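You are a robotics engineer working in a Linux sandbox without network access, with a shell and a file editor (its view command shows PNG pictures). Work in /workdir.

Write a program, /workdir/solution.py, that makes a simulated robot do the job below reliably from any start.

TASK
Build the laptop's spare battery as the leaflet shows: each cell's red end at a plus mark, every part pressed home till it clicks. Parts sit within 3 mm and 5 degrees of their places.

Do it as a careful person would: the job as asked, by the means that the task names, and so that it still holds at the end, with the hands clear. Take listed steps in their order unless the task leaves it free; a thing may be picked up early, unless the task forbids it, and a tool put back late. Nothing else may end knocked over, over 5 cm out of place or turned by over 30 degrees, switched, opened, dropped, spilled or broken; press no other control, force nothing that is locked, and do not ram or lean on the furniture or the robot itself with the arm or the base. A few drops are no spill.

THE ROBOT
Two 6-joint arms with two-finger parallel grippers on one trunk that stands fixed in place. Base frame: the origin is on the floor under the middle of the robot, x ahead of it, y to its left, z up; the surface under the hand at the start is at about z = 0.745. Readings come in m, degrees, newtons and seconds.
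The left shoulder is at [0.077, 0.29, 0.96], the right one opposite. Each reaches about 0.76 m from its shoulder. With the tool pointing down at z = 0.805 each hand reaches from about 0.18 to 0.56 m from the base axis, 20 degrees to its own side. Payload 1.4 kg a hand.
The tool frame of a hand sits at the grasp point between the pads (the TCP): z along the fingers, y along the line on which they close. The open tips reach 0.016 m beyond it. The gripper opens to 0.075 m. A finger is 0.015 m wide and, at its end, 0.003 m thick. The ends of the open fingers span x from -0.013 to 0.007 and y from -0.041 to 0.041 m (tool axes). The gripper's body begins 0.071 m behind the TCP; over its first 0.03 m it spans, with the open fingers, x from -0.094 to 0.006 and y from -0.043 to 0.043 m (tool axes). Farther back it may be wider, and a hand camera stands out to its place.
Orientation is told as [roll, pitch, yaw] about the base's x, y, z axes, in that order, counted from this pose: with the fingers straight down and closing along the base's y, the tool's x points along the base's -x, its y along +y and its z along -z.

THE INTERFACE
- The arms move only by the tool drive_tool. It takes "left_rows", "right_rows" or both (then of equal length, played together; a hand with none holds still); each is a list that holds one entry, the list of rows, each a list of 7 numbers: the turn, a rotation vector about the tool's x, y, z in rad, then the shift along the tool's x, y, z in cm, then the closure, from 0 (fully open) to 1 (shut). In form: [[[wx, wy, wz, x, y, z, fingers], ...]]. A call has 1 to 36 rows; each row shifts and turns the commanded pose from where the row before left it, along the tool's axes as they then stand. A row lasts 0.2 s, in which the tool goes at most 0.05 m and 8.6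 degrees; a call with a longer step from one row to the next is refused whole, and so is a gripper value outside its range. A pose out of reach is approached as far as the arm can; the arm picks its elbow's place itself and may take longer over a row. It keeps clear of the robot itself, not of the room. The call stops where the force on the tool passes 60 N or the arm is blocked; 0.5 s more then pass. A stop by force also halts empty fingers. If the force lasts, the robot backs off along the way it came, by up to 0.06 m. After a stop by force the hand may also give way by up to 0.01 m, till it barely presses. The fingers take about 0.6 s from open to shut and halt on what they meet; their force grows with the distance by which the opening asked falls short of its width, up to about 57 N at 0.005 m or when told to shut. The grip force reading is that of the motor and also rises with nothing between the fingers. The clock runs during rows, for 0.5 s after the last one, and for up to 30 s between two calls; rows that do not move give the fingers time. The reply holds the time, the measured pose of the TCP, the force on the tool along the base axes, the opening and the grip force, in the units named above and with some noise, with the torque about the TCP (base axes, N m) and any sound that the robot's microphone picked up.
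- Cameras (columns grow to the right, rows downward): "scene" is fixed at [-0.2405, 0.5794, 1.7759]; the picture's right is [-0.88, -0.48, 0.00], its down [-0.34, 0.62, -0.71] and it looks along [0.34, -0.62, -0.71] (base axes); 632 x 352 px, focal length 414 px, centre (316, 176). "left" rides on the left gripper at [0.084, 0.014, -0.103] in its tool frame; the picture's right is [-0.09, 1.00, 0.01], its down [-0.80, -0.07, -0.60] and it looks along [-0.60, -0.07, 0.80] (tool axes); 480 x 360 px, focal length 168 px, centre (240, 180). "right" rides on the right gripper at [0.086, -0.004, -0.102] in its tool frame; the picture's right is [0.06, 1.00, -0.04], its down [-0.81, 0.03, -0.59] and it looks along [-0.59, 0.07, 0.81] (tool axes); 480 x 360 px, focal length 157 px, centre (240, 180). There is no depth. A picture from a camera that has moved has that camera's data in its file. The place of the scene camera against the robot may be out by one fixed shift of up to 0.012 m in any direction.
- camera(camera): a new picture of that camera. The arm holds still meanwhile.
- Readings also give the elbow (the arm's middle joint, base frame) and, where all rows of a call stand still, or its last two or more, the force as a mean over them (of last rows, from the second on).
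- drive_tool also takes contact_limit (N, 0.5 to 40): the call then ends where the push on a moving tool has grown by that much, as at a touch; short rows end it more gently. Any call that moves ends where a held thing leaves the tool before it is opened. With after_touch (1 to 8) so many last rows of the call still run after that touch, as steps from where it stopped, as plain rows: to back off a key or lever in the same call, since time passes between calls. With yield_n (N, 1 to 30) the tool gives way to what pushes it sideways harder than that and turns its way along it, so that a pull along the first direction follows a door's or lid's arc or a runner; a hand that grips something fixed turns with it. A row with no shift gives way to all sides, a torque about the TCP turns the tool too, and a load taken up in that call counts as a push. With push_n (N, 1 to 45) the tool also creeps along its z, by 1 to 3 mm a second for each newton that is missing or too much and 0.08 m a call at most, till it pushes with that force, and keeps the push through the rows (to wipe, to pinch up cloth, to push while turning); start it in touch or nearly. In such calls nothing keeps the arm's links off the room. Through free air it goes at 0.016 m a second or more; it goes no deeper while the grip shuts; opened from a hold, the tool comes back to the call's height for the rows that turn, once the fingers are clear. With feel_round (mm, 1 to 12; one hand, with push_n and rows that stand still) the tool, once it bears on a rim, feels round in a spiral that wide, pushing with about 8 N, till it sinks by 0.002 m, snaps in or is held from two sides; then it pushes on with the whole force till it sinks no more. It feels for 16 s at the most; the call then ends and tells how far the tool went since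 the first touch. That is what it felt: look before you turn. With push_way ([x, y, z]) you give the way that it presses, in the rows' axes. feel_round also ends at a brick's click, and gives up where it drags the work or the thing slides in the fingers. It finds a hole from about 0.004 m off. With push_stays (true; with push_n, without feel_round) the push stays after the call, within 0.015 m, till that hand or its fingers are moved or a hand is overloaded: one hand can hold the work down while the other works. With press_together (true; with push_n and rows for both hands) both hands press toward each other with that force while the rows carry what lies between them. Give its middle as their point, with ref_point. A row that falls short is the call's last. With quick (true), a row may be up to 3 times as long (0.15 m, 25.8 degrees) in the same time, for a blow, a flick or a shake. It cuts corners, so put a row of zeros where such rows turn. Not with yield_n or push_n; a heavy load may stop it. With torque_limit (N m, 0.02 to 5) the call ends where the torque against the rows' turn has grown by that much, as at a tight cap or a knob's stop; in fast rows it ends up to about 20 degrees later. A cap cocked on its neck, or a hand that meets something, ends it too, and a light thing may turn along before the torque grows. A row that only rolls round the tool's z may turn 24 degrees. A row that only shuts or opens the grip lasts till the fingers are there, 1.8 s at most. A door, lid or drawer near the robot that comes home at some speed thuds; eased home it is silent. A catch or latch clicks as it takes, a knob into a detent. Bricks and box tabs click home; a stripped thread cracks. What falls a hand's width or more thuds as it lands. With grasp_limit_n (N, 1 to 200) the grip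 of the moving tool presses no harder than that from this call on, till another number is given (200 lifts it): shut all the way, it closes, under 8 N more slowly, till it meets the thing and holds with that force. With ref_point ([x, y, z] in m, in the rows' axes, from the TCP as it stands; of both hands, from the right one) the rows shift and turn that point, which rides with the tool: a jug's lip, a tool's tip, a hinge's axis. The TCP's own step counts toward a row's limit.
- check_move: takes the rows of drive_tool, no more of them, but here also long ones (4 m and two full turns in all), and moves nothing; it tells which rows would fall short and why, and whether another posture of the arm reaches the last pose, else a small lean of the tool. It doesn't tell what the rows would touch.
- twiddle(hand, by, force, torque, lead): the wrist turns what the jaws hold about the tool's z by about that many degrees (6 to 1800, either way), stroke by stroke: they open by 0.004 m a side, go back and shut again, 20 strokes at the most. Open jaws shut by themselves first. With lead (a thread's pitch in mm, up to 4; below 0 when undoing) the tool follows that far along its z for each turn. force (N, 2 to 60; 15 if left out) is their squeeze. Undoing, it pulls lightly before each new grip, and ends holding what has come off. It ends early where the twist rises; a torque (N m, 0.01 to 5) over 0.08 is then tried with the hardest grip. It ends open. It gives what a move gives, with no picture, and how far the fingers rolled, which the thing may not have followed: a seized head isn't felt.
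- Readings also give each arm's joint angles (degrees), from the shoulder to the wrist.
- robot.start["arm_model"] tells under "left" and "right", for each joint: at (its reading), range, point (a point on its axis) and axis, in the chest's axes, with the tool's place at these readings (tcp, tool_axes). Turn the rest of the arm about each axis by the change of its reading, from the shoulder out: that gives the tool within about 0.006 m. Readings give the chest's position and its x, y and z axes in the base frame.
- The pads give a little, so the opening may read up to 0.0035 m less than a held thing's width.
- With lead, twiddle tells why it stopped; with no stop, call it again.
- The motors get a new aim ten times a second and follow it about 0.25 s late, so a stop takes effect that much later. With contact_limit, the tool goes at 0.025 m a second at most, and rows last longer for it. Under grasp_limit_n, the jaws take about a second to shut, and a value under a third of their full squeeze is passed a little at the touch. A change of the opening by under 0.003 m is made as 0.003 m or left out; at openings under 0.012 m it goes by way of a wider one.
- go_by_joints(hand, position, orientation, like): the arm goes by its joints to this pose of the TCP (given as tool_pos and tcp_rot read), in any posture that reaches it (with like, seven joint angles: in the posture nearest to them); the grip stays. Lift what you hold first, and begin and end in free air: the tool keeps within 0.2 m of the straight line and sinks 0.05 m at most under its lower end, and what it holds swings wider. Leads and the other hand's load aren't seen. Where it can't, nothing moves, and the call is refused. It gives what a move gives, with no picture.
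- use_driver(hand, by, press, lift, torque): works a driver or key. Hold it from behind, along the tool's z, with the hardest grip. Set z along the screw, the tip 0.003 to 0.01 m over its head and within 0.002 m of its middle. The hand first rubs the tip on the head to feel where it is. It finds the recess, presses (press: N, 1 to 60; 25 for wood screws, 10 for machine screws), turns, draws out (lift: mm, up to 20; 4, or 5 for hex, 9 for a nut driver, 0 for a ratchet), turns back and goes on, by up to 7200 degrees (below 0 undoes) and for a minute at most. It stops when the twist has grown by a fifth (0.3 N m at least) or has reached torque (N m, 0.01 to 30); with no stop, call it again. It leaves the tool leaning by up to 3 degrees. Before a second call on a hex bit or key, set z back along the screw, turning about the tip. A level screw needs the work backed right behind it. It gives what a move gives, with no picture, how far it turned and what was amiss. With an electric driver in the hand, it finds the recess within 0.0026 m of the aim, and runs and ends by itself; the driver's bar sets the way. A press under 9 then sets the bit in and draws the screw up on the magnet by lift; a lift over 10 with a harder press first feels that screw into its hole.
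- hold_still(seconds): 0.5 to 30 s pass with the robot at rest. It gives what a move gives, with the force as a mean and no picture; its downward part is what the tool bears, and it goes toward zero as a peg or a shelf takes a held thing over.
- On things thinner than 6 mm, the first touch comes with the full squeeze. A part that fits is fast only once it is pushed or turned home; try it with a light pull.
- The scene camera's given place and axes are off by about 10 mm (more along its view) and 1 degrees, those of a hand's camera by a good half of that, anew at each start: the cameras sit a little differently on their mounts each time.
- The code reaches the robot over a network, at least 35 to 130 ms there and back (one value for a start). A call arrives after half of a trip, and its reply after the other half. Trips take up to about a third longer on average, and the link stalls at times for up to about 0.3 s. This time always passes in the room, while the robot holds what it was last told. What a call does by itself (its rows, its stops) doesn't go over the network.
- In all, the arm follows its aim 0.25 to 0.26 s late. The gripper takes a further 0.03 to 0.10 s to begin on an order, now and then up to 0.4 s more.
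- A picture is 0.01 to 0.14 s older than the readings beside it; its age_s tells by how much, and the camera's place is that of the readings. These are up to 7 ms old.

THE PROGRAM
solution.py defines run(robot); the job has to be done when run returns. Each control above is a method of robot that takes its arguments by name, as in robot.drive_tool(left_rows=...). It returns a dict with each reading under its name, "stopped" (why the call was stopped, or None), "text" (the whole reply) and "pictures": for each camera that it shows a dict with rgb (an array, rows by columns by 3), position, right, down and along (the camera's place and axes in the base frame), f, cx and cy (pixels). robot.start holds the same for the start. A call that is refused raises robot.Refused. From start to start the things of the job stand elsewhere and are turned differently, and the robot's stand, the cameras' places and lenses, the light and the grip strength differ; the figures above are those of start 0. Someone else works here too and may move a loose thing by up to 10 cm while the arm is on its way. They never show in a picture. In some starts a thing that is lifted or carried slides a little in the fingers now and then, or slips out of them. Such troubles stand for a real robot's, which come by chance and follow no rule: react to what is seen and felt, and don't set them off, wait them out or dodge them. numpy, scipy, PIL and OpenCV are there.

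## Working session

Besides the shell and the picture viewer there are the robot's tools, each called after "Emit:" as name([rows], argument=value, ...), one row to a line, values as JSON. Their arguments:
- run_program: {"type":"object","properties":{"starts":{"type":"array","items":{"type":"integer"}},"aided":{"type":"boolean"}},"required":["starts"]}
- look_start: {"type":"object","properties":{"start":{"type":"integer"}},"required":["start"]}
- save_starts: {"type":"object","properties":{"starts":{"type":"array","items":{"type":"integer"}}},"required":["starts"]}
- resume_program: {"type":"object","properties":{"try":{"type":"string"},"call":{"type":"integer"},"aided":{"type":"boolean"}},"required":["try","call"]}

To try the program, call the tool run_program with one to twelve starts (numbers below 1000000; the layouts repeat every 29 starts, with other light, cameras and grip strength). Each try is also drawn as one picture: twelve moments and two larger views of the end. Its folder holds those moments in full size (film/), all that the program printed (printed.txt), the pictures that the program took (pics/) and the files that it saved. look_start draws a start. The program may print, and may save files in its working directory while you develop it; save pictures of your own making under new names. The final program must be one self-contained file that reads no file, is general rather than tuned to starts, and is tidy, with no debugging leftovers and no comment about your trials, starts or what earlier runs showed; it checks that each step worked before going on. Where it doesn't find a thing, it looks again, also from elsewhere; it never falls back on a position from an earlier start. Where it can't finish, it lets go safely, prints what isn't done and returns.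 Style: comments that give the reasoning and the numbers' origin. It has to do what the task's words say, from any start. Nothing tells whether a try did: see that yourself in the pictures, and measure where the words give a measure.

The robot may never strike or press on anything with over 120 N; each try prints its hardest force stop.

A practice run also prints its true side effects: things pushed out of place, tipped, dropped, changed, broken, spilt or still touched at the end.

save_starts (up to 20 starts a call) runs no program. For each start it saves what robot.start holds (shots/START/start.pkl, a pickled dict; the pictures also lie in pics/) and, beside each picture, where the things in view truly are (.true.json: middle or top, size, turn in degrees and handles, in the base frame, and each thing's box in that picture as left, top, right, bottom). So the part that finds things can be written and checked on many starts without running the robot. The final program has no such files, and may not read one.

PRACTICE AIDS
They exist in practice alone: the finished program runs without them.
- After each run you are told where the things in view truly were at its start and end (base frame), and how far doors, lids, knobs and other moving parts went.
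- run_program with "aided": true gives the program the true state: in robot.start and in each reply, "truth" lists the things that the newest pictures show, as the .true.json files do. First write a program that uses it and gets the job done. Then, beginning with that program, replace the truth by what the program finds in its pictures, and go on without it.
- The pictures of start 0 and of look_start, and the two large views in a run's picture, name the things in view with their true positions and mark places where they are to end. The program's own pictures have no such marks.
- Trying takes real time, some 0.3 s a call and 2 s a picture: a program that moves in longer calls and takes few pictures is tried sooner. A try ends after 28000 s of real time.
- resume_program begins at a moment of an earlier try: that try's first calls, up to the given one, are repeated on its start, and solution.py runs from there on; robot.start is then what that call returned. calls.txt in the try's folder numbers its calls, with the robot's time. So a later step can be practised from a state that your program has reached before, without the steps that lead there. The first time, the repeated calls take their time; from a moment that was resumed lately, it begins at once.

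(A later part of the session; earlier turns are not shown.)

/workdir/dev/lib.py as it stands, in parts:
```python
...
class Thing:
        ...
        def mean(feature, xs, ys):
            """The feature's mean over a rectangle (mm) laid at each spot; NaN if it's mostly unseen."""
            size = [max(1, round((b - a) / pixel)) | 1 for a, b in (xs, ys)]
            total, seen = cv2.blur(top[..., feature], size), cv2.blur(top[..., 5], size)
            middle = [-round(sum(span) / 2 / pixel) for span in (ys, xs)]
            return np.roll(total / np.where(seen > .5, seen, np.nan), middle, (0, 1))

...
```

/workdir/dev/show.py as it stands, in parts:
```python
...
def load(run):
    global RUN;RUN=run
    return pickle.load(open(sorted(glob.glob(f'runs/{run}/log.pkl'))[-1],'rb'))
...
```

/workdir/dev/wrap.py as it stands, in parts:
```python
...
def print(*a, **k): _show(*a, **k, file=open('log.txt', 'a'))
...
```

```bash
cd /workdir && sed -n 940,1255p solution.py
```

```text
# ---------------------------------------------------------------- looking round the bench

# The share of its outline by which an upright thing is known again, with and without its marks in sight.
# Cells in a row and the connector's faces look alike, so these need their marks.  Glare can hide half the
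# lid, and the hand's shadow half the connector.
LEAST_SHARES = {'shell': (.45, .55), 'cell': (.55, np.inf), 'guard board': (.55, .85),
                'connector': (.4, np.inf), 'lid': (.4, .55)}


class Bench:
    """What is known of the things on the bench, and how the arms move over it and look at it."""

    def __init__(self, robot):
        self.arms = Arm(robot, 'left'), Arm(robot, 'right')
        self.calibration = Calibration([arm.model for arm in self.arms])
        self.things, self.seated, self.blocked, self.plus_ends = [], [], [], (1,) * 6
        self.shell, self.lost = None, {}  # lost: the things that have gone missing, by kind
        self.tried = []  # the places looked at closely since a grip last took hold of something
        self.jig = shift([.44, 0, self.board]) @ turn(-90 * DEG * Z)  # straight ahead, till the shell is seen

    @property
    def board(self):
        return self.calibration.board

    @property
    def unit(self):
        """The length of a millimetre of the shapes."""
        return self.calibration.scale * MM

    def shape_of(self, kind):
        solids = SOLIDS[kind]()
        if kind == 'shell':
            solids = shell_solids(self.plus_ends)
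            solids += [(carry(seat, corners) / self.unit, material)
                       for thing, seat in self.seated for _, corners, material in thing.shape.solids]
        return Shape(solids, self.calibration.scale, gap=2. if kind in ('shell', 'lid') else 1.)

    def loose(self, kind):
        return [thing for thing in self.things if thing.kind == kind]

    def besides(self, thing):
        """The known things other than this one or an earlier sighting of it."""
        return [other for other in self.things
                if other.kind != thing.kind or thing.kind == 'cell' and apart(other.pose, thing.pose) > 14 * MM]

    def others(self, thing):
        return [(other.shape, other.pose) for other in self.besides(thing)]

    def touches_shell(self, points, within=2):
        return self.shell.shape.distance(carry(inverse(self.shell.pose), points)) < within * MM

    def learn(self, thing):
        """Note a thing newly seen, and drop the older sightings that it rules out."""
        self.things = [other for other in self.besides(thing) if other.kind == 'shell'
                       or thing.shape.distance(carry(inverse(thing.pose), [other.pose[:3, 3]])) > 0] + [thing]
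        for surplus in self.loose('cell')[::-1][max(0, 6 - len(self.seated)):]:
            self.things.remove(surplus)
        if thing.kind == 'shell':
            self.shell = thing

    # ---- moving over the bench

    def room(self, arm, pose, opening=None):
        """Above zero where the arm reaches the pose with its hand and load clear of trunk and leaflet."""
        leaflet_gap = (self.jig[0, 3] + .19 - arm.outline(pose, opening)[:, 0].max()) / MM
        gap = min(leaflet_gap, arm.body_gap(pose, opening))
        return min(arm.model.margin(pose) - 3, gap / 5)  # a degree is about 5 mm

    def height(self, arm, pose):
        """Millimetres from the board up to the hand and its load."""
        return (arm.outline(pose)[:, 2].min() - self.board) / MM

    def cross(self, arm, goal):
        """Go by way of 50 mm over the board; nothing on it is higher than 35 mm."""
        rise, sink = (max(0, 50 - self.height(arm, pose)) for pose in (arm.pose, goal))
        if rise > 5:
            arm.withdraw(rise)
        arm.swing(raised(goal, sink), lambda pose: self.room(arm, pose))
        if sink > 0:
            arm.steer(goal)

    def park(self, arm):
        if not arm.parked:
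            self.cross(arm, shift([.3, .46 * arm.sign, 1.]) @ FINGERS_DOWN)
            arm.parked = True

    def travel(self, arm, goal):
        if arm.model.margin(goal) < -2:
            raise Trouble(f'the {arm.side} arm does not reach')
        self.park(self.arms[arm is self.arms[0]])
        arm.parked = False
        self.cross(arm, goal)

    def look_at(self, arm, target, distance, yaw, lean=(0, 0)):
        """A view with the target in the free upper half of the picture, from as near to the wish as may be."""
        outward = heading(target - arm.model.base)
        changes = sorted(itertools.product(range(-20, 50, 5), range(-180, 180, 10)),
                         key=lambda change: abs(change[0]) + .6 * abs(change[1]))
        for away, (pitch, spin) in itertools.product((distance, distance + .03, distance + .06), changes):
            pose = (turn(outward * Z) @ turn(-pitch * DEG * Y) @ turn((arm.sign * yaw + spin) * DEG * Z)
                    @ turn(np.r_[lean, 0] * (arm.sign, 1, 1) * DEG) @ FINGERS_DOWN)
            pose[:3, 3] = target - carry(pose, arm.model.mount[:3, 3] + away * np.array([-.28, 0, .96]))
            if self.room(arm, pose) > 0 and self.height(arm, pose) > 36 and arm.body_gap(pose) > 15:
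                with contextlib.suppress(Trouble):  # if the arm falls short, the view from there will do
                    self.travel(arm, pose)
                return arm.look()
        raise Trouble('there is no place to look from')

    # ---- recognising things

    def match(self, view, thing, cov):
        others = self.others(thing)
        firsts = thing.pose, seek(view, thing.shape, thing.pose, cov, others)[1]
        fits = [Fit(view, thing.shape, thing.pose, cov, others, first) for first in firsts]
        for fit in fits:
            fit.marks = marks_match(view, thing.shape, fit.pose, *MARKS[thing.kind], others)
        return max(fits, key=lambda fit: fit.share + fit.marks / 4)

    def watch(self, view, thing, degrees=.3, millimetres=.6):
        """Refine a thing's pose, which may have drifted by about that much.  Tells whether it is still there."""
        fit = self.match(view, thing, thing.cov + doubt(thing.pose, degrees, millimetres))
        with_marks, without = LEAST_SHARES[thing.kind]
        if fit.share < (with_marks if fit.marks > .3 else without if thing.pose[2, 2] > .8 else .55):
            return False
        thing.pose, thing.cov = fit.pose, fit.cov
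        return True

    def places(self, view, kind, strictness=1):
        """Likely places on or near the board (0.8 by 0.3 m) that no known part takes up."""
        taken = [(thing.shape, self.shell.pose @ seat) for thing, seat in self.seated if kind != 'shell']
        taken += [(thing.shape, thing.pose) for thing in self.things if thing.kind not in (kind, 'shell')]
        return [place for place in sweep(view, kind, self.board, self.calibration.scale, strictness)
                if (abs(carry(inverse(self.jig), place[:3, 3]) + .04 * Y)[:2] < (.5, .23)).all()
                and all(shape.distance(carry(inverse(pose), [place[:3, 3]])) > 3 * MM for shape, pose in taken)]

    def either_way(self, view, kind, shape, guess):
        """Fits of a long thing that lies about there, one for each way round."""
        cov = doubt(guess, 3, (6, 6, 12)) if kind == 'shell' else doubt(guess, (.3, 2, 5), (5, 4, 4), guess)
        return [self.match(view, Thing(kind, shape, guess @ turn(angle * Z)), cov) for angle in (0, np.pi)]

    def census(self, view, kind):
        """Note the shell, the lid or the cells in the view.  Tells whether there were any."""
        def least_marks(fit):
            """Once parts are in the shell, they may hide its marks; it is then known by its place as well."""
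            return .6 if kind != 'shell' else -1 if self.seated and apart(fit.pose, self.jig) < .15 else .2

        shape, fits = self.shape_of(kind), []
        for place in self.places(view, kind)[:8 if kind == 'cell' else 4]:
            guess = frame(place[:3, :3], [*place[:2, 3], self.board - shape.low[2]])
            if kind == 'cell' and self.touches_shell([guess[:3, 3]]):  # on a catch it lies about 10 mm higher
                ray = view.camera[:3, 3] - guess[:3, 3]
                guess = shift(ray / ray[2] * 10 * MM) @ guess
            fits += self.either_way(view, kind, shape, guess)
            first = max(fits[-2:], key=lambda fit: fit.share)
            if kind == 'shell' and first.share > .4:  # its bays look alike, and a lid in line seems to lengthen it
                for bays in np.arange(-4, 5) / 3:
                    fits += self.either_way(view, kind, shape, first.pose @ shift(bays * BAY * self.unit * X))
        found = [fit for fit in fits if fit.share > .62 and fit.marks > least_marks(fit)]
        for fit in sorted(found, key=lambda fit: fit.share + fit.marks):
            self.learn(Thing(kind, shape, fit.pose, fit.cov))
        return bool(found)

    def levels(self, spot):
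        """Heights over the board (mm) at which a part may rest there: also in or on the shell, or on the table."""
        if self.touches_shell([spot + 8 * MM * Z]):
            return 0, 7, 14
        return (0, -12) if abs(carry(inverse(self.jig), spot)[1] + .04) > .13 else (0,)

    def identify(self, arm, kind, place):
        """Look closely at a small part from side after side, till one pose explains the pictures best."""
        sample, plain = Thing(kind, self.shape_of(kind), place), False
        for count, yaw in enumerate((20, -70, 110, -25, 65), 1):
            view = self.look_at(arm, place[:3, 3], .165, yaw)
            if self.touches_shell([place[:3, 3]], 25):
                self.watch(view, self.shell, (.3, .3, 1), (2.5, 2.5, .7))
            if count == 1:
                near = [other for other in self.places(view, kind) if apart(other, place) < 25 * MM]
                spot = np.r_[np.mean([other[:2, 3] for other in near[:2] or [place]], 0), self.board]
                ray = spot - view.camera[:3, 3]
                poses = [sample.resting(up, spot + ray / ray[2] * level * MM, angle * DEG)
                         for up, level, angle in itertools.product(UPS[kind], self.levels(spot), range(0, 360, 30))]
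                merits = {Thing(kind, sample.shape, pose, doubt(pose, (2, 2, 10), (6, 6, 5))): 0 for pose in poses}
            for rival in merits:
                fit = self.match(view, rival, rival.cov + doubt(rival.pose, .5, 1.5))
                rival.pose, rival.cov = fit.pose, fit.cov
                sunk = -rival.shape.distance(carry(inverse(fit.pose) @ self.shell.pose, self.shell.shape.points))
                merits[rival] += (fit.share + fit.marks) * (sunk < 3.5 * MM)  # no wall can run through it
            ranked = []
            for rival in sorted(merits, key=merits.get, reverse=True):
                if all(norm(step_between(rival.pose, other.pose)[:3]) > 20 * DEG for other in ranked):
                    ranked.append(rival)
            if count > 1:  # a single view can mislead, as when a face in shade is darker than the board
                merits = {rival: merits[rival] for rival in ranked[:12]}
            # Which way round it is about its own upright matters only once it has been stood up.
            upright = ranked[0].pose[:3, 2]
            rivals = [rival for rival in ranked[1:12] if upright[2] > .8 or rival.pose[:3, 2] @ upright < .9]
            best, second = merits[ranked[0]], max(map(merits.get, rivals), default=0)
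            # Wood grain and the shell's ribs earn up to 1 in each view, but they don't plainly have the part's
            # colour.  The guard board has, but seen edge-on it earns only 0.55.
            plain |= any(apart(other, ranked[0].pose) < 25 * MM
                         for other in self.places(view, kind, 3 if kind == 'connector' else 1))
            if count > 1 and best > max((.55 if plain else 1.1) * count + .35, second + max(.35, 1.1 / count)):
                self.learn(ranked[0])
                return True
            if best < (.5 if plain or count < 3 else 1) * count:
                break
        return False

    def lookouts(self, side):
        """Targets and yaws whose views together cover the board's left (1) or right (-1) half."""
        return [(carry(self.jig, (-x * side, y, 0)), yaw)
                for x, y, yaw in ((.28, -.1, 0), (.28, .04, 0), (.34, -.03, 70), (.2, -.06, -50))]

    def search(self, kind, near=None):
        """Look for a loose thing of the kind: round the given point first, then all over the board."""
        def turn_of(candidate):
            """The shell's tabs and marks look like small parts, so they wait, as do places already tried."""
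            rank, place = candidate
            rank += 4 * self.touches_shell([place[:3, 3]], 12)
            rank += 3 * sum(apart(place, other) < .025 for other in self.tried)
            return rank - 7 * (last_seen and apart(place, shift(near)) < .04)

        last_seen = near is not None
        if not last_seen:  # the cells are laid out to the left of the shell, the other parts to its right
            near = self.lookouts(1 if kind == 'cell' else -1)[0][0]
        near = np.r_[near[:2], self.board]
        lookouts = sorted(self.lookouts(1) + self.lookouts(-1), key=lambda lookout: norm(lookout[0] - near))
        for target, yaw in [(near, 20), (near - .09 * X, 20), (near + .09 * X, 20), *lookouts]:
            arm = next((arm for arm in self.arms if arm.held), self.arms[int(target[1] < 0)])
            with contextlib.suppress(Trouble):  # a view that can't be had is left out
                view = self.look_at(arm, target, .3, yaw)
                if kind in ('guard board', 'connector'):
                    for _, place in sorted(enumerate(self.places(view, kind)), key=turn_of)[:2]:
                        self.tried.append(place)
                        if self.identify(arm, kind, place):
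                            return
                elif self.census(view, kind) and (kind != 'cell' or len(self.loose(kind) + self.seated) >= 6):
                    return
        if kind != 'cell' or not self.loose(kind):
            raise Trouble(f'no {kind} was found')

    # ---- calibrating

    def sight(self, view, thing, degrees, millimetres):
        """Add a view of a thing at rest to the calibration.  Tells whether it was there."""
        fit = self.match(view, thing, doubt(thing.pose, degrees, millimetres))
        if fit.share > .55:
            self.calibration.add(view, thing, fit)
        return fit.share > .55

    def measure_fingers(self, views):
        """The fingers stay put in the picture, so the brighter values of many views show them on a clean ground."""
        view = copy.copy(views[-1])
        view.rgb = np.percentile([other.rgb for other in views], 75, axis=0).astype('f4')
        shape, view.fingers = view.fingers, Shape([block((0, 2), (0, 2), (-300, -302), FINGER)])
        cov = doubt(view.tool, .4, (3, 3, 6), view.camera)
        fit = Fit(view, shape, view.tool, cov, first=seek(view, shape, view.tool, cov, tries=4000)[1])
        self.calibration.add_fingers(view, fit)

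    def calibrate(self, arm):
        """View the shell from postures that differ in every joint, then the parts on the arm's own side."""
        views = []
        for yaw, distance, *lean in ((35, .29, 0, 0), (60, .2, 0, -15), (100, .2, 15, 0), (70, .18, -15, -20),
                                     (20, .18, 20, 15), (-20, .21, -20, -25), (-50, .17, 0, 0), (-95, .19, 15, 10),
                                     (-55, .19, 0, -30)):
            view = self.look_at(arm, self.shell.pose[:3, 3], distance, yaw, lean)
            if not self.sight(view, self.shell, *((2, 6) if views else (3, 16))) and self.census(view, 'shell'):
                self.sight(view, self.shell, 1, 2)
            self.calibration.solve(2)
            views.append(view)
        self.measure_fingers(views)
        self.calibration.solve()
        kind = 'cell' if arm.sign > 0 else 'lid'
        views = [self.look_at(arm, target, .28, yaw) for target, yaw in self.lookouts(arm.sign)[::-1]]
        for view in views:
            self.census(view, kind)
        for view, thing in itertools.product(views, self.loose(kind)):
            self.sight(view, thing, 2, 4)
        self.calibration.solve(4)

    def read_plus_marks(self):
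        """In each bay the plus mark is the redder one of the two.  Tells whether that was plain in all of them."""
        spots = np.array([[(x + 24 * way, y, 2.4) for way in (1, -1)] for x, y in cell_bays()]) * self.unit
        redness = np.zeros((6, 2))
        for view, thing, _, _ in self.calibration.sightings:
            if thing.kind == 'shell' and apart(thing.pose, self.shell.pose) < .02:
                redness += np.log(view.colours(view.pixels(carry(thing.pose, spots))) + 15) @ KEYS[RED]
        leads = redness @ (1, -1)
        plain = abs(leads).min() > .3 * abs(leads).max()
        if plain:
            self.plus_ends = np.sign(leads)
        return plain

    def survey(self):
        for _ in range(2):  # a bay without a plus mark means that the shell's place has been mistaken
            self.things, self.calibration.sightings = [], []
            self.search('shell', self.jig[:3, 3])
            self.jig = self.shell.pose
            for arm in self.arms:
                self.calibrate(arm)
                self.jig = self.shell.pose
            if self.read_plus_marks():
                break
        else:
            raise Trouble('the plus marks could not be read')
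        for thing in self.things:
            thing.shape = self.shape_of(thing.kind)
        for kind in ('guard board', 'connector'):  # found now, so that nothing gets set down on them
            with contextlib.suppress(Trouble):
                self.search(kind)


# ---------------------------------------------------------------- the job

STEEPEST = 37  # degrees of tilt at which the gripper's body or its camera comes down to the tips' level
REGRIP = 7  # the cost of a stop on the board: as much as a tilt of 40 degrees
```

```bash
cd /workdir && python3 - <<'EOF'
import glob,json,numpy as np
F=sorted(glob.glob('runs/065_start270/pics/*.json'),key=lambda f:int(f.split('/')[-1].split('_')[0]))
print(len(F), F[:3])
print(json.load(open(F[5])))
for f in F[75:135]:
    j=json.load(open(f))
    print(f.split('/')[-1], np.round(j.get('position'),3), np.round(j.get('along'),2), j.get('time'))
EOF
```

```text
463 ['runs/065_start270/pics/000_left.json', 'runs/065_start270/pics/000_scene.json', 'runs/065_start270/pics/000_right.json']
{'position': [0.3189, -0.0903, 0.9301], 'right': [-0.2139, 0.9738, -0.0764], 'down': [0.5635, 0.1869, 0.8047], 'along': [0.798, 0.1291, -0.5888], 'f': 180.1, 'cx': 240.0, 'cy': 180.0, 'age_s': 0.029}
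407_left.json [0.421 0.108 0.904] [-0.05 -0.7  -0.71] None
436_left.json [0.422 0.105 0.921] [-0.04 -0.67 -0.74] None
452_left.json [0.417 0.101 0.919] [-0.06 -0.65 -0.75] None
455_left.json [0.312 0.146 0.914] [ 0.04  0.72 -0.69] None
458_left.json [0.312 0.147 0.884] [ 0.04  0.72 -0.69] None
473_left.json [0.309 0.147 0.912] [ 0.04  0.73 -0.68] None
477_left.json [0.419 0.058 0.896] [-0.06 -0.86 -0.51] None
480_left.json [0.419 0.058 0.879] [-0.07 -0.85 -0.51] None
517_right.json [ 0.413 -0.136  0.929] [-0.1   0.61 -0.78] None
531_right.json [ 0.418 -0.129  0.928] [-0.11  0.6  -0.79] None
536_left.json [0.426 0.311 0.919] [ 0.5  -0.43 -0.75] None
538_left.json [0.395 0.234 1.019] [ 0.68  0.09 -0.73] None
540_left.json [0.35  0.37  0.903] [ 0.59 -0.5  -0.64] None
543_left.json [0.352 0.372 0.876] [ 0.6  -0.5  -0.63] None
551_left.json [0.35  0.37  0.902] [ 0.59 -0.5  -0.64] None
574_right.json [0.264 0.006 0.932] [ 0.34 -0.51 -0.79] None
577_right.json [0.264 0.006 0.9  ] [ 0.33 -0.52 -0.79] None
587_right.json [0.268 0.004 0.925] [ 0.32 -0.53 -0.79] None
590_right.json [ 0.415 -0.209  0.915] [-0.09  0.72 -0.69] None
593_right.json [ 0.414 -0.21   0.902] [-0.09  0.72 -0.68] None
623_right.json [ 0.417 -0.197  0.927] [-0.12  0.62 -0.77] None
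641_right.json [ 0.415 -0.2    0.926] [-0.12  0.61 -0.78] None
645_right.json [ 0.386 -0.278  0.944] [ 0.46 -0.07 -0.89] None
648_right.json [ 0.385 -0.28   0.915] [ 0.46 -0.08 -0.89] None
655_right.json [ 0.382 -0.28   0.941] [ 0.45 -0.08 -0.89] None
658_right.json [ 0.405 -0.076  0.92 ] [ 0.04 -0.66 -0.75] None
661_right.json [ 0.406 -0.085  0.912] [ 0.05 -0.6  -0.8 ] None
692_right.json [ 0.405 -0.104  0.923] [-0.03 -0.45 -0.89] None
697_right.json [ 0.202 -0.491  0.857] [ 0.08  0.97 -0.25] None
700_right.json [ 0.201 -0.49   0.827] [ 0.08  0.97 -0.25] None
717_right.json [ 0.205 -0.492  0.858] [ 0.07  0.96 -0.27] None
722_right.json [ 0.212 -0.337  1.063] [ 0.3  -0.25 -0.92] None
724_right.json [ 0.196 -0.489  0.931] [ 0.22 -0.57 -0.79] None
726_right.json [ 0.169 -0.557  0.927] [ 0.58  0.23 -0.78] None
728_right.json [ 0.236 -0.501  0.934] [-0.24 -0.52 -0.82] None
732_right.json [ 0.192 -0.255  0.934] [ 0.09 -0.48 -0.87] None
734_right.json [ 0.205 -0.345  0.924] [-0.11  0.6  -0.79] None
736_right.json [ 0.213 -0.242  0.924] [-0.18 -0.62 -0.77] None
738_right.json [ 0.199 -0.245  1.058] [ 0.22 -0.33 -0.92] None
741_right.json [ 0.191 -0.256  0.934] [ 0.09 -0.48 -0.87] None
744_right.json [ 0.205 -0.346  0.925] [-0.1   0.61 -0.79] None
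746_right.json [ 0.19  -0.248  0.93 ] [-0.01 -0.58 -0.81] None
749_right.json [ 0.206 -0.342  0.927] [-0.04  0.56 -0.83] None
751_right.json [ 0.18  -0.254  0.934] [ 0.12 -0.51 -0.85] None
753_right.json [ 0.366 -0.102  0.933] [ 0.58  0.21 -0.79] None
756_right.json [ 0.201 -0.278  1.055] [ 0.53 -0.12 -0.84] None
759_right.json [ 0.191 -0.256  0.933] [ 0.09 -0.48 -0.87] None
761_right.json [ 0.205 -0.345  0.926] [-0.11  0.6  -0.79] None
763_right.json [ 0.213 -0.244  0.925] [-0.17 -0.62 -0.77] None
766_right.json [ 0.206 -0.34   0.928] [-0.04  0.55 -0.83] None
768_right.json [ 0.201 -0.244  1.059] [ 0.23 -0.31 -0.92] None
771_right.json [ 0.191 -0.257  0.932] [ 0.09 -0.48 -0.87] None
774_right.json [ 0.205 -0.347  0.925] [-0.11  0.6  -0.79] None
776_right.json [ 0.213 -0.245  0.924] [-0.18 -0.61 -0.77] None
778_right.json [ 0.2   -0.245  1.058] [ 0.22 -0.32 -0.92] None
781_right.json [ 0.193 -0.257  0.933] [ 0.09 -0.48 -0.87] None
783_right.json [ 0.206 -0.345  0.925] [-0.1   0.6  -0.79] None
785_right.json [ 0.214 -0.245  0.923] [-0.18 -0.62 -0.77] None
789_right.json [ 0.206 -0.342  0.927] [-0.03  0.56 -0.83] None
791_right.json [ 0.182 -0.255  0.934] [ 0.12 -0.5  -0.86] None
```

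```bash
cd /workdir && python3 - <<'EOF'
import cv2,numpy as np
ims=[]
for n in (697,700,717,722,732,734):
    im=cv2.imread(f'runs/065_start270/pics/{n}_right.png'); cv2.putText(im,str(n),(3,16),0,.6,(255,255,255),2); ims.append(im)
cv2.imwrite('v/a.png',np.vstack([np.hstack(ims[:3]),np.hstack(ims[3:])]))
EOF
sed -n 695,724p runs/065_start270/calls.txt
```

```text
695 1164.6 s drive_tool
696 1164.6 s camera
697 1171.1 s drive_tool
698 1171.9 s drive_tool
699 1172.0 s camera
700 1177.9 s drive_tool
701 1178.0 s camera
702 1183.2 s drive_tool
703 1183.2 s camera
704 1208.1 s drive_tool
705 1208.2 s camera
706 1210.9 s drive_tool
707 1211.7 s drive_tool
708 1211.7 s camera
709 1229.7 s drive_tool
710 1229.7 s camera
711 1247.6 s drive_tool
712 1247.7 s camera
713 1254.3 s drive_tool
714 1255.0 s drive_tool
715 1255.1 s camera
716 1261.4 s drive_tool
717 1261.5 s camera
718 1263.8 s drive_tool
719 1264.8 s drive_tool
720 1264.9 s camera
721 1283.0 s drive_tool
722 1283.1 s camera
723 1301.3 s drive_tool
724 1301.3 s camera
```

View /workdir/v/a.png

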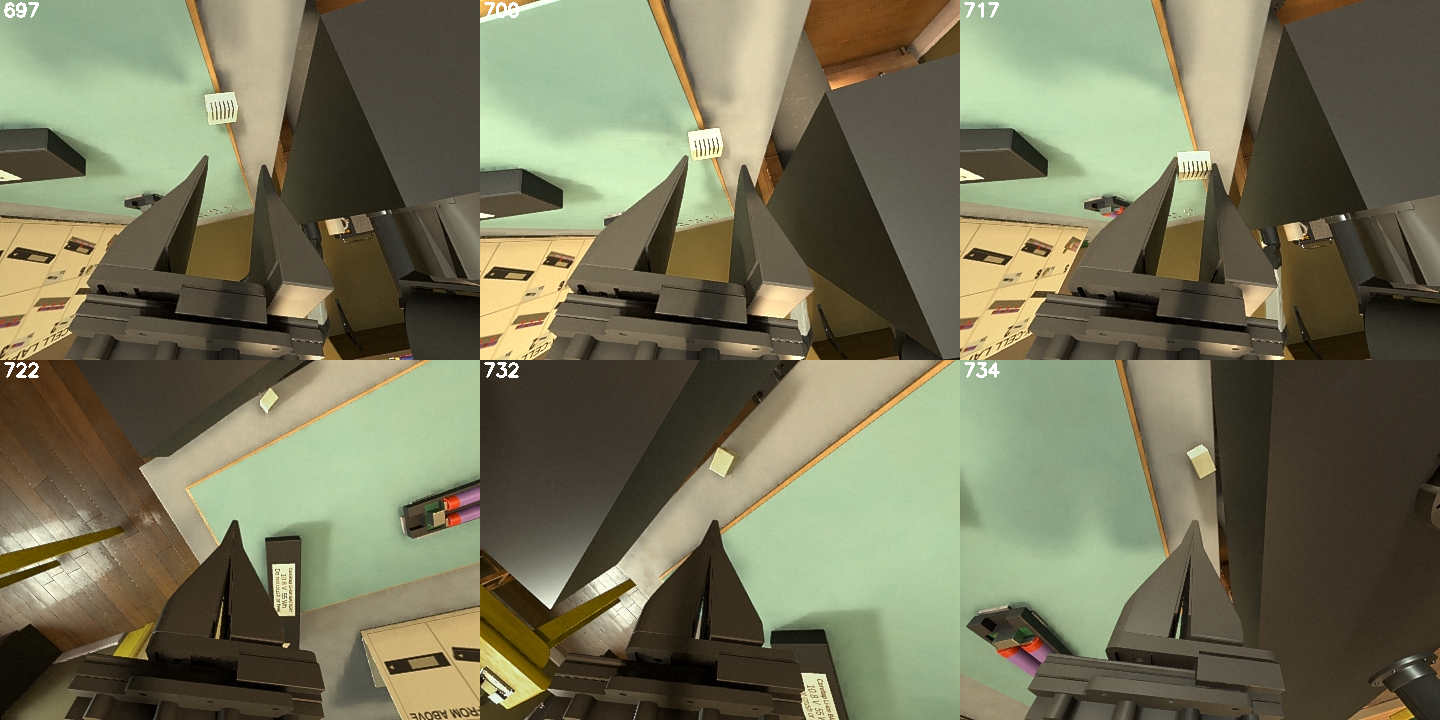

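```bash
cd /workdir && ls shots | tr '\n' ' '; ls shots/$(ls shots | head -1) shots/$(ls shots | head -1)/pics; python3 - <<'EOF'
import glob,json
f=sorted(glob.glob('shots/*/pics/*scene*.true.json'))[0]
print(json.dumps(json.load(open(f)))[:1800])
EOF
```

```text
0 1 10 11 12 13 14 15 16 17 18 19 2 3 4 5 6 7 8 9 shots/0:
pics
start.pkl

shots/0/pics:
000_left.json
000_left.png
000_left.true.json
000_right.json
000_right.png
000_right.true.json
000_scene.json
000_scene.png
000_scene.true.json
{"time_s": 0.0, "things": [{"name": "battery cell", "centre": [0.326, 0.294, 0.765], "size": [0.067, 0.019, 0.019], "yaw": 86.0, "tilt": 0, "foot_top_z": [0.756, 0.775], "box": [170, 297, 193, 322]}, {"name": "battery cell", "centre": [0.411, 0.298, 0.765], "size": [0.067, 0.019, 0.019], "yaw": 105.0, "tilt": 0, "foot_top_z": [0.756, 0.775], "box": [147, 284, 165, 310]}, {"name": "battery cell", "centre": [0.522, 0.273, 0.765], "size": [0.067, 0.019, 0.019], "yaw": -19.0, "tilt": 0, "foot_top_z": [0.756, 0.775], "box": [125, 263, 142, 283]}, {"name": "battery cell", "centre": [0.319, 0.205, 0.765], "size": [0.067, 0.019, 0.019], "yaw": 86.0, "tilt": 0, "foot_top_z": [0.756, 0.775], "box": [194, 272, 216, 295]}, {"name": "battery cell", "centre": [0.403, 0.188, 0.765], "size": [0.067, 0.019, 0.019], "yaw": -115.0, "tilt": 0, "foot_top_z": [0.756, 0.775], "box": [173, 258, 198, 276]}, {"name": "battery cell", "centre": [0.489, 0.172, 0.765], "size": [0.067, 0.019, 0.019], "yaw": 0.0, "tilt": 0, "foot_top_z": [0.756, 0.775], "box": [156, 244, 178, 258]}, {"name": "guard board", "centre": [0.375, -0.304, 0.764], "size": [0.018, 0.041, 0.015], "yaw": 49.0, "tilt": 0, "foot_top_z": [0.756, 0.771], "box": [280, 161, 288, 171]}, {"name": "battery connector", "centre": [0.265, -0.253, 0.763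], "size": [0.015, 0.023, 0.018], "yaw": 106.0, "tilt": 90, "foot_top_z": [0.756, 0.771], "box": [299, 181, 307, 188]}, {"name": "battery lid", "centre": [0.447, -0.357, 0.765], "size": [0.26, 0.057, 0.019], "yaw": -84.0, "tilt": 0, "foot_top_z": [0.756, 0.775], "box": [251, 126, 295, 176]}, {"name": "battery shell", "centre": [0.414, -0.024, 0.769], "size": [0.255, 0.051, 0.018], "yaw": -94.0, "tilt": 0, "foot_top_z": [0.76, 0.778], "box": [193, 186, 258, 247]}, {"name": "teal battery work bo
```

```bash
cd /workdir && cat > dev/leaf.py <<'EOF'
import glob,json,cv2,numpy as np
# rectify the leaflet from the hand-camera picture that faces it best, for every run that still has pictures
out=[]
runs=[d for d in sorted(glob.glob('runs/06[345]_*'),key=lambda d:int(d.split('start')[1])) if glob.glob(d+'/pics/*.json')]
c=np.array([.70,-.02,.88]); u=np.array([0,-1,0.]); v=np.array([-.42,0,-.91])
W,H=400,300
gx,gy=np.meshgrid((np.arange(W)-W/2)*.0015,(np.arange(H)-H/2)*.0015)
P=c+gx[...,None]*u+gy[...,None]*v
for d in runs:
    best=None
    for f in glob.glob(d+'/pics/*.json'):
        if 'true' in f: continue
        j=json.load(open(f))
        R=np.array([j['right'],j['down'],j['along']])
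        q=(P[::10,::10]-j['position'])@R.T
        if q[...,2].min()<.03: continue
        q=(P-j['position'])@R.T
        mx=(q[...,0]/q[...,2]*j['f']+j['cx']).astype('f4'); my=(q[...,1]/q[...,2]*j['f']+j['cy']).astype('f4')
        im=cv2.remap(cv2.imread(f.replace('.json','.png')),mx,my,cv2.INTER_CUBIC)
        g=im[50:250,60:340].astype(int)
        paper=((g[...,2]>120)&(g[...,2]>g[...,0]+10)).mean()
        res=min(np.hypot(mx[150,210]-mx[150,200],my[150,210]-my[150,200]),np.hypot(mx[160,200]-mx[150,200],my[160,200]-my[150,200]))
        s=paper**4*res
        if best is None or s>best[0]: best=(s,im)
    im=best[1]; cv2.putText(im,d.split('start')[1],(3,16),0,.6,(255,255,255),2); out.append(im)
print(len(out),[d.split('start')[1] for d in runs])
while len(out)%5: out.append(np.zeros_like(out[0]))
rows=[np.hstack(out[i:i+5]) for i in range(0,len(out),5)]
cv2.imwrite('v/a.png',np.vstack(rows[:3]))
if rows[3:]: cv2.imwrite('v/b.png',np.vstack(rows[3:]))
EOF
python3 dev/leaf.py
```

```text
12 ['270', '271', '272', '273', '274', '275', '276', '277', '278', '279', '280', '281']
```

View /workdir/v/a.png

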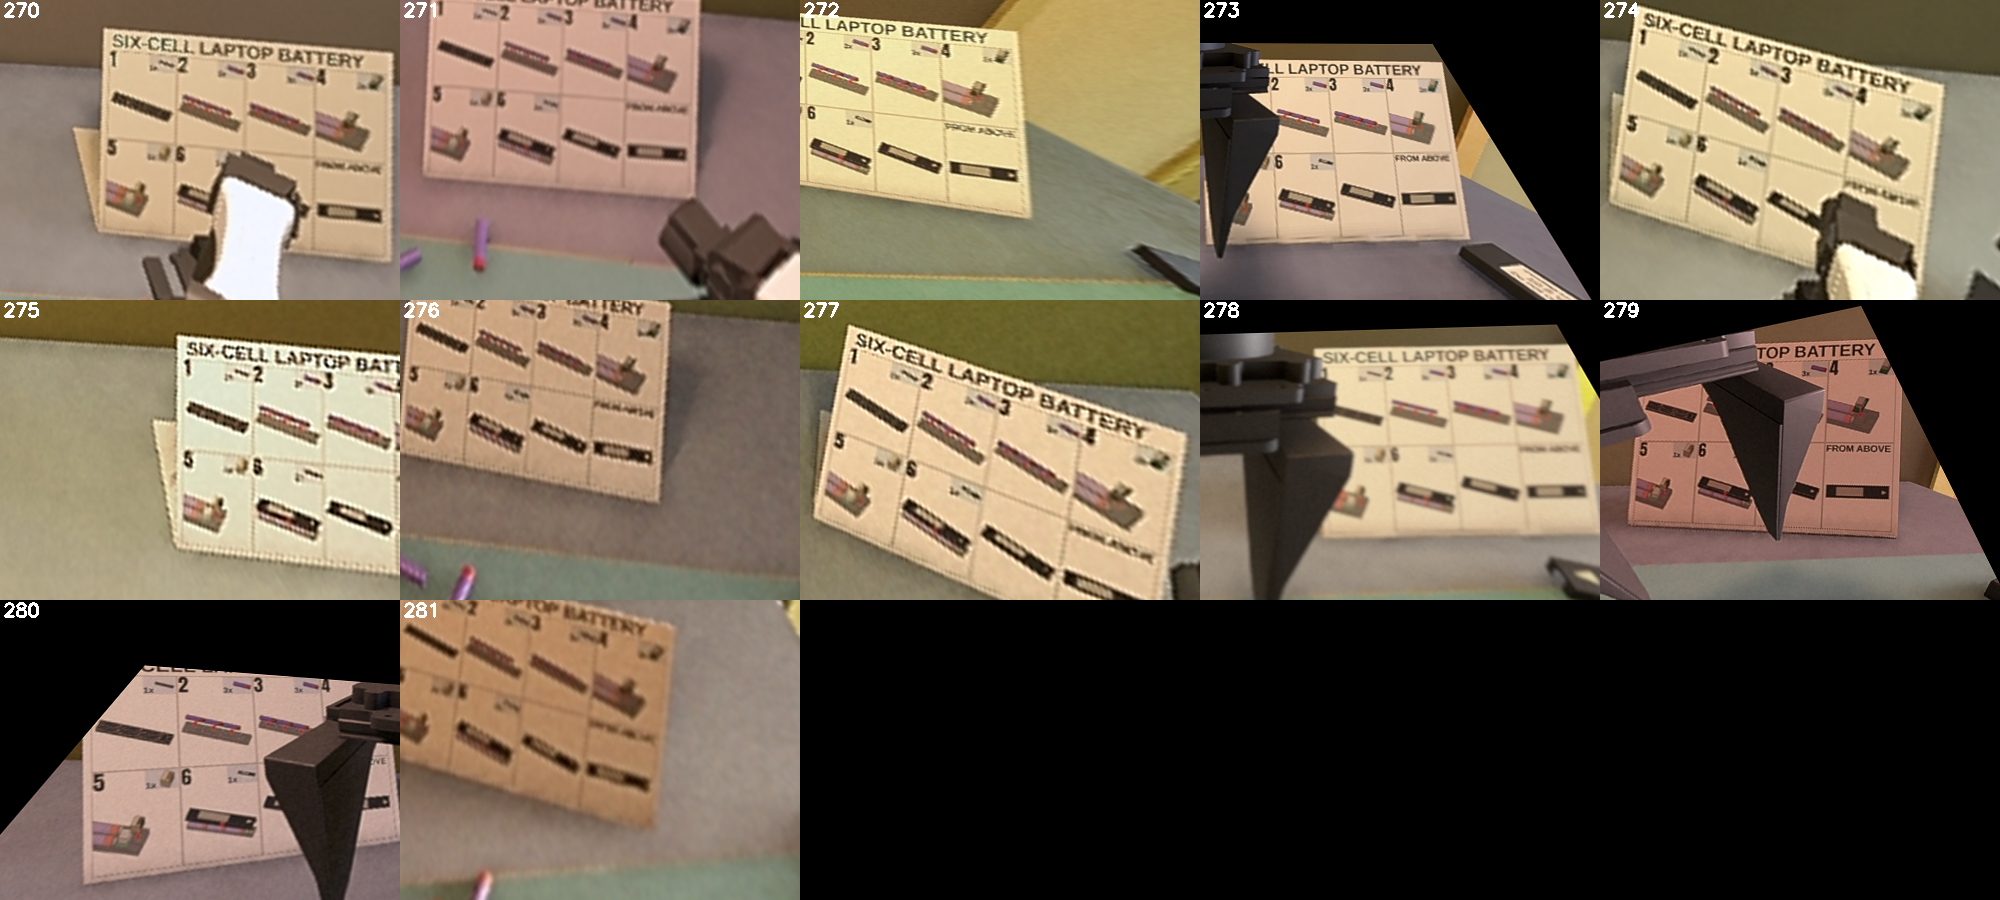

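View /workdir/v/b.png

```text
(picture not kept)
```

```bash
cd /workdir && cmp solution.py runs/065_start281/solution.py && echo "identical to the tested file" && python3 -m py_compile solution.py && grep -nE "open\(|pickle|truth|imwrite|imread|TODO" solution.py; echo done
```

```text
identical to the tested file
done
```

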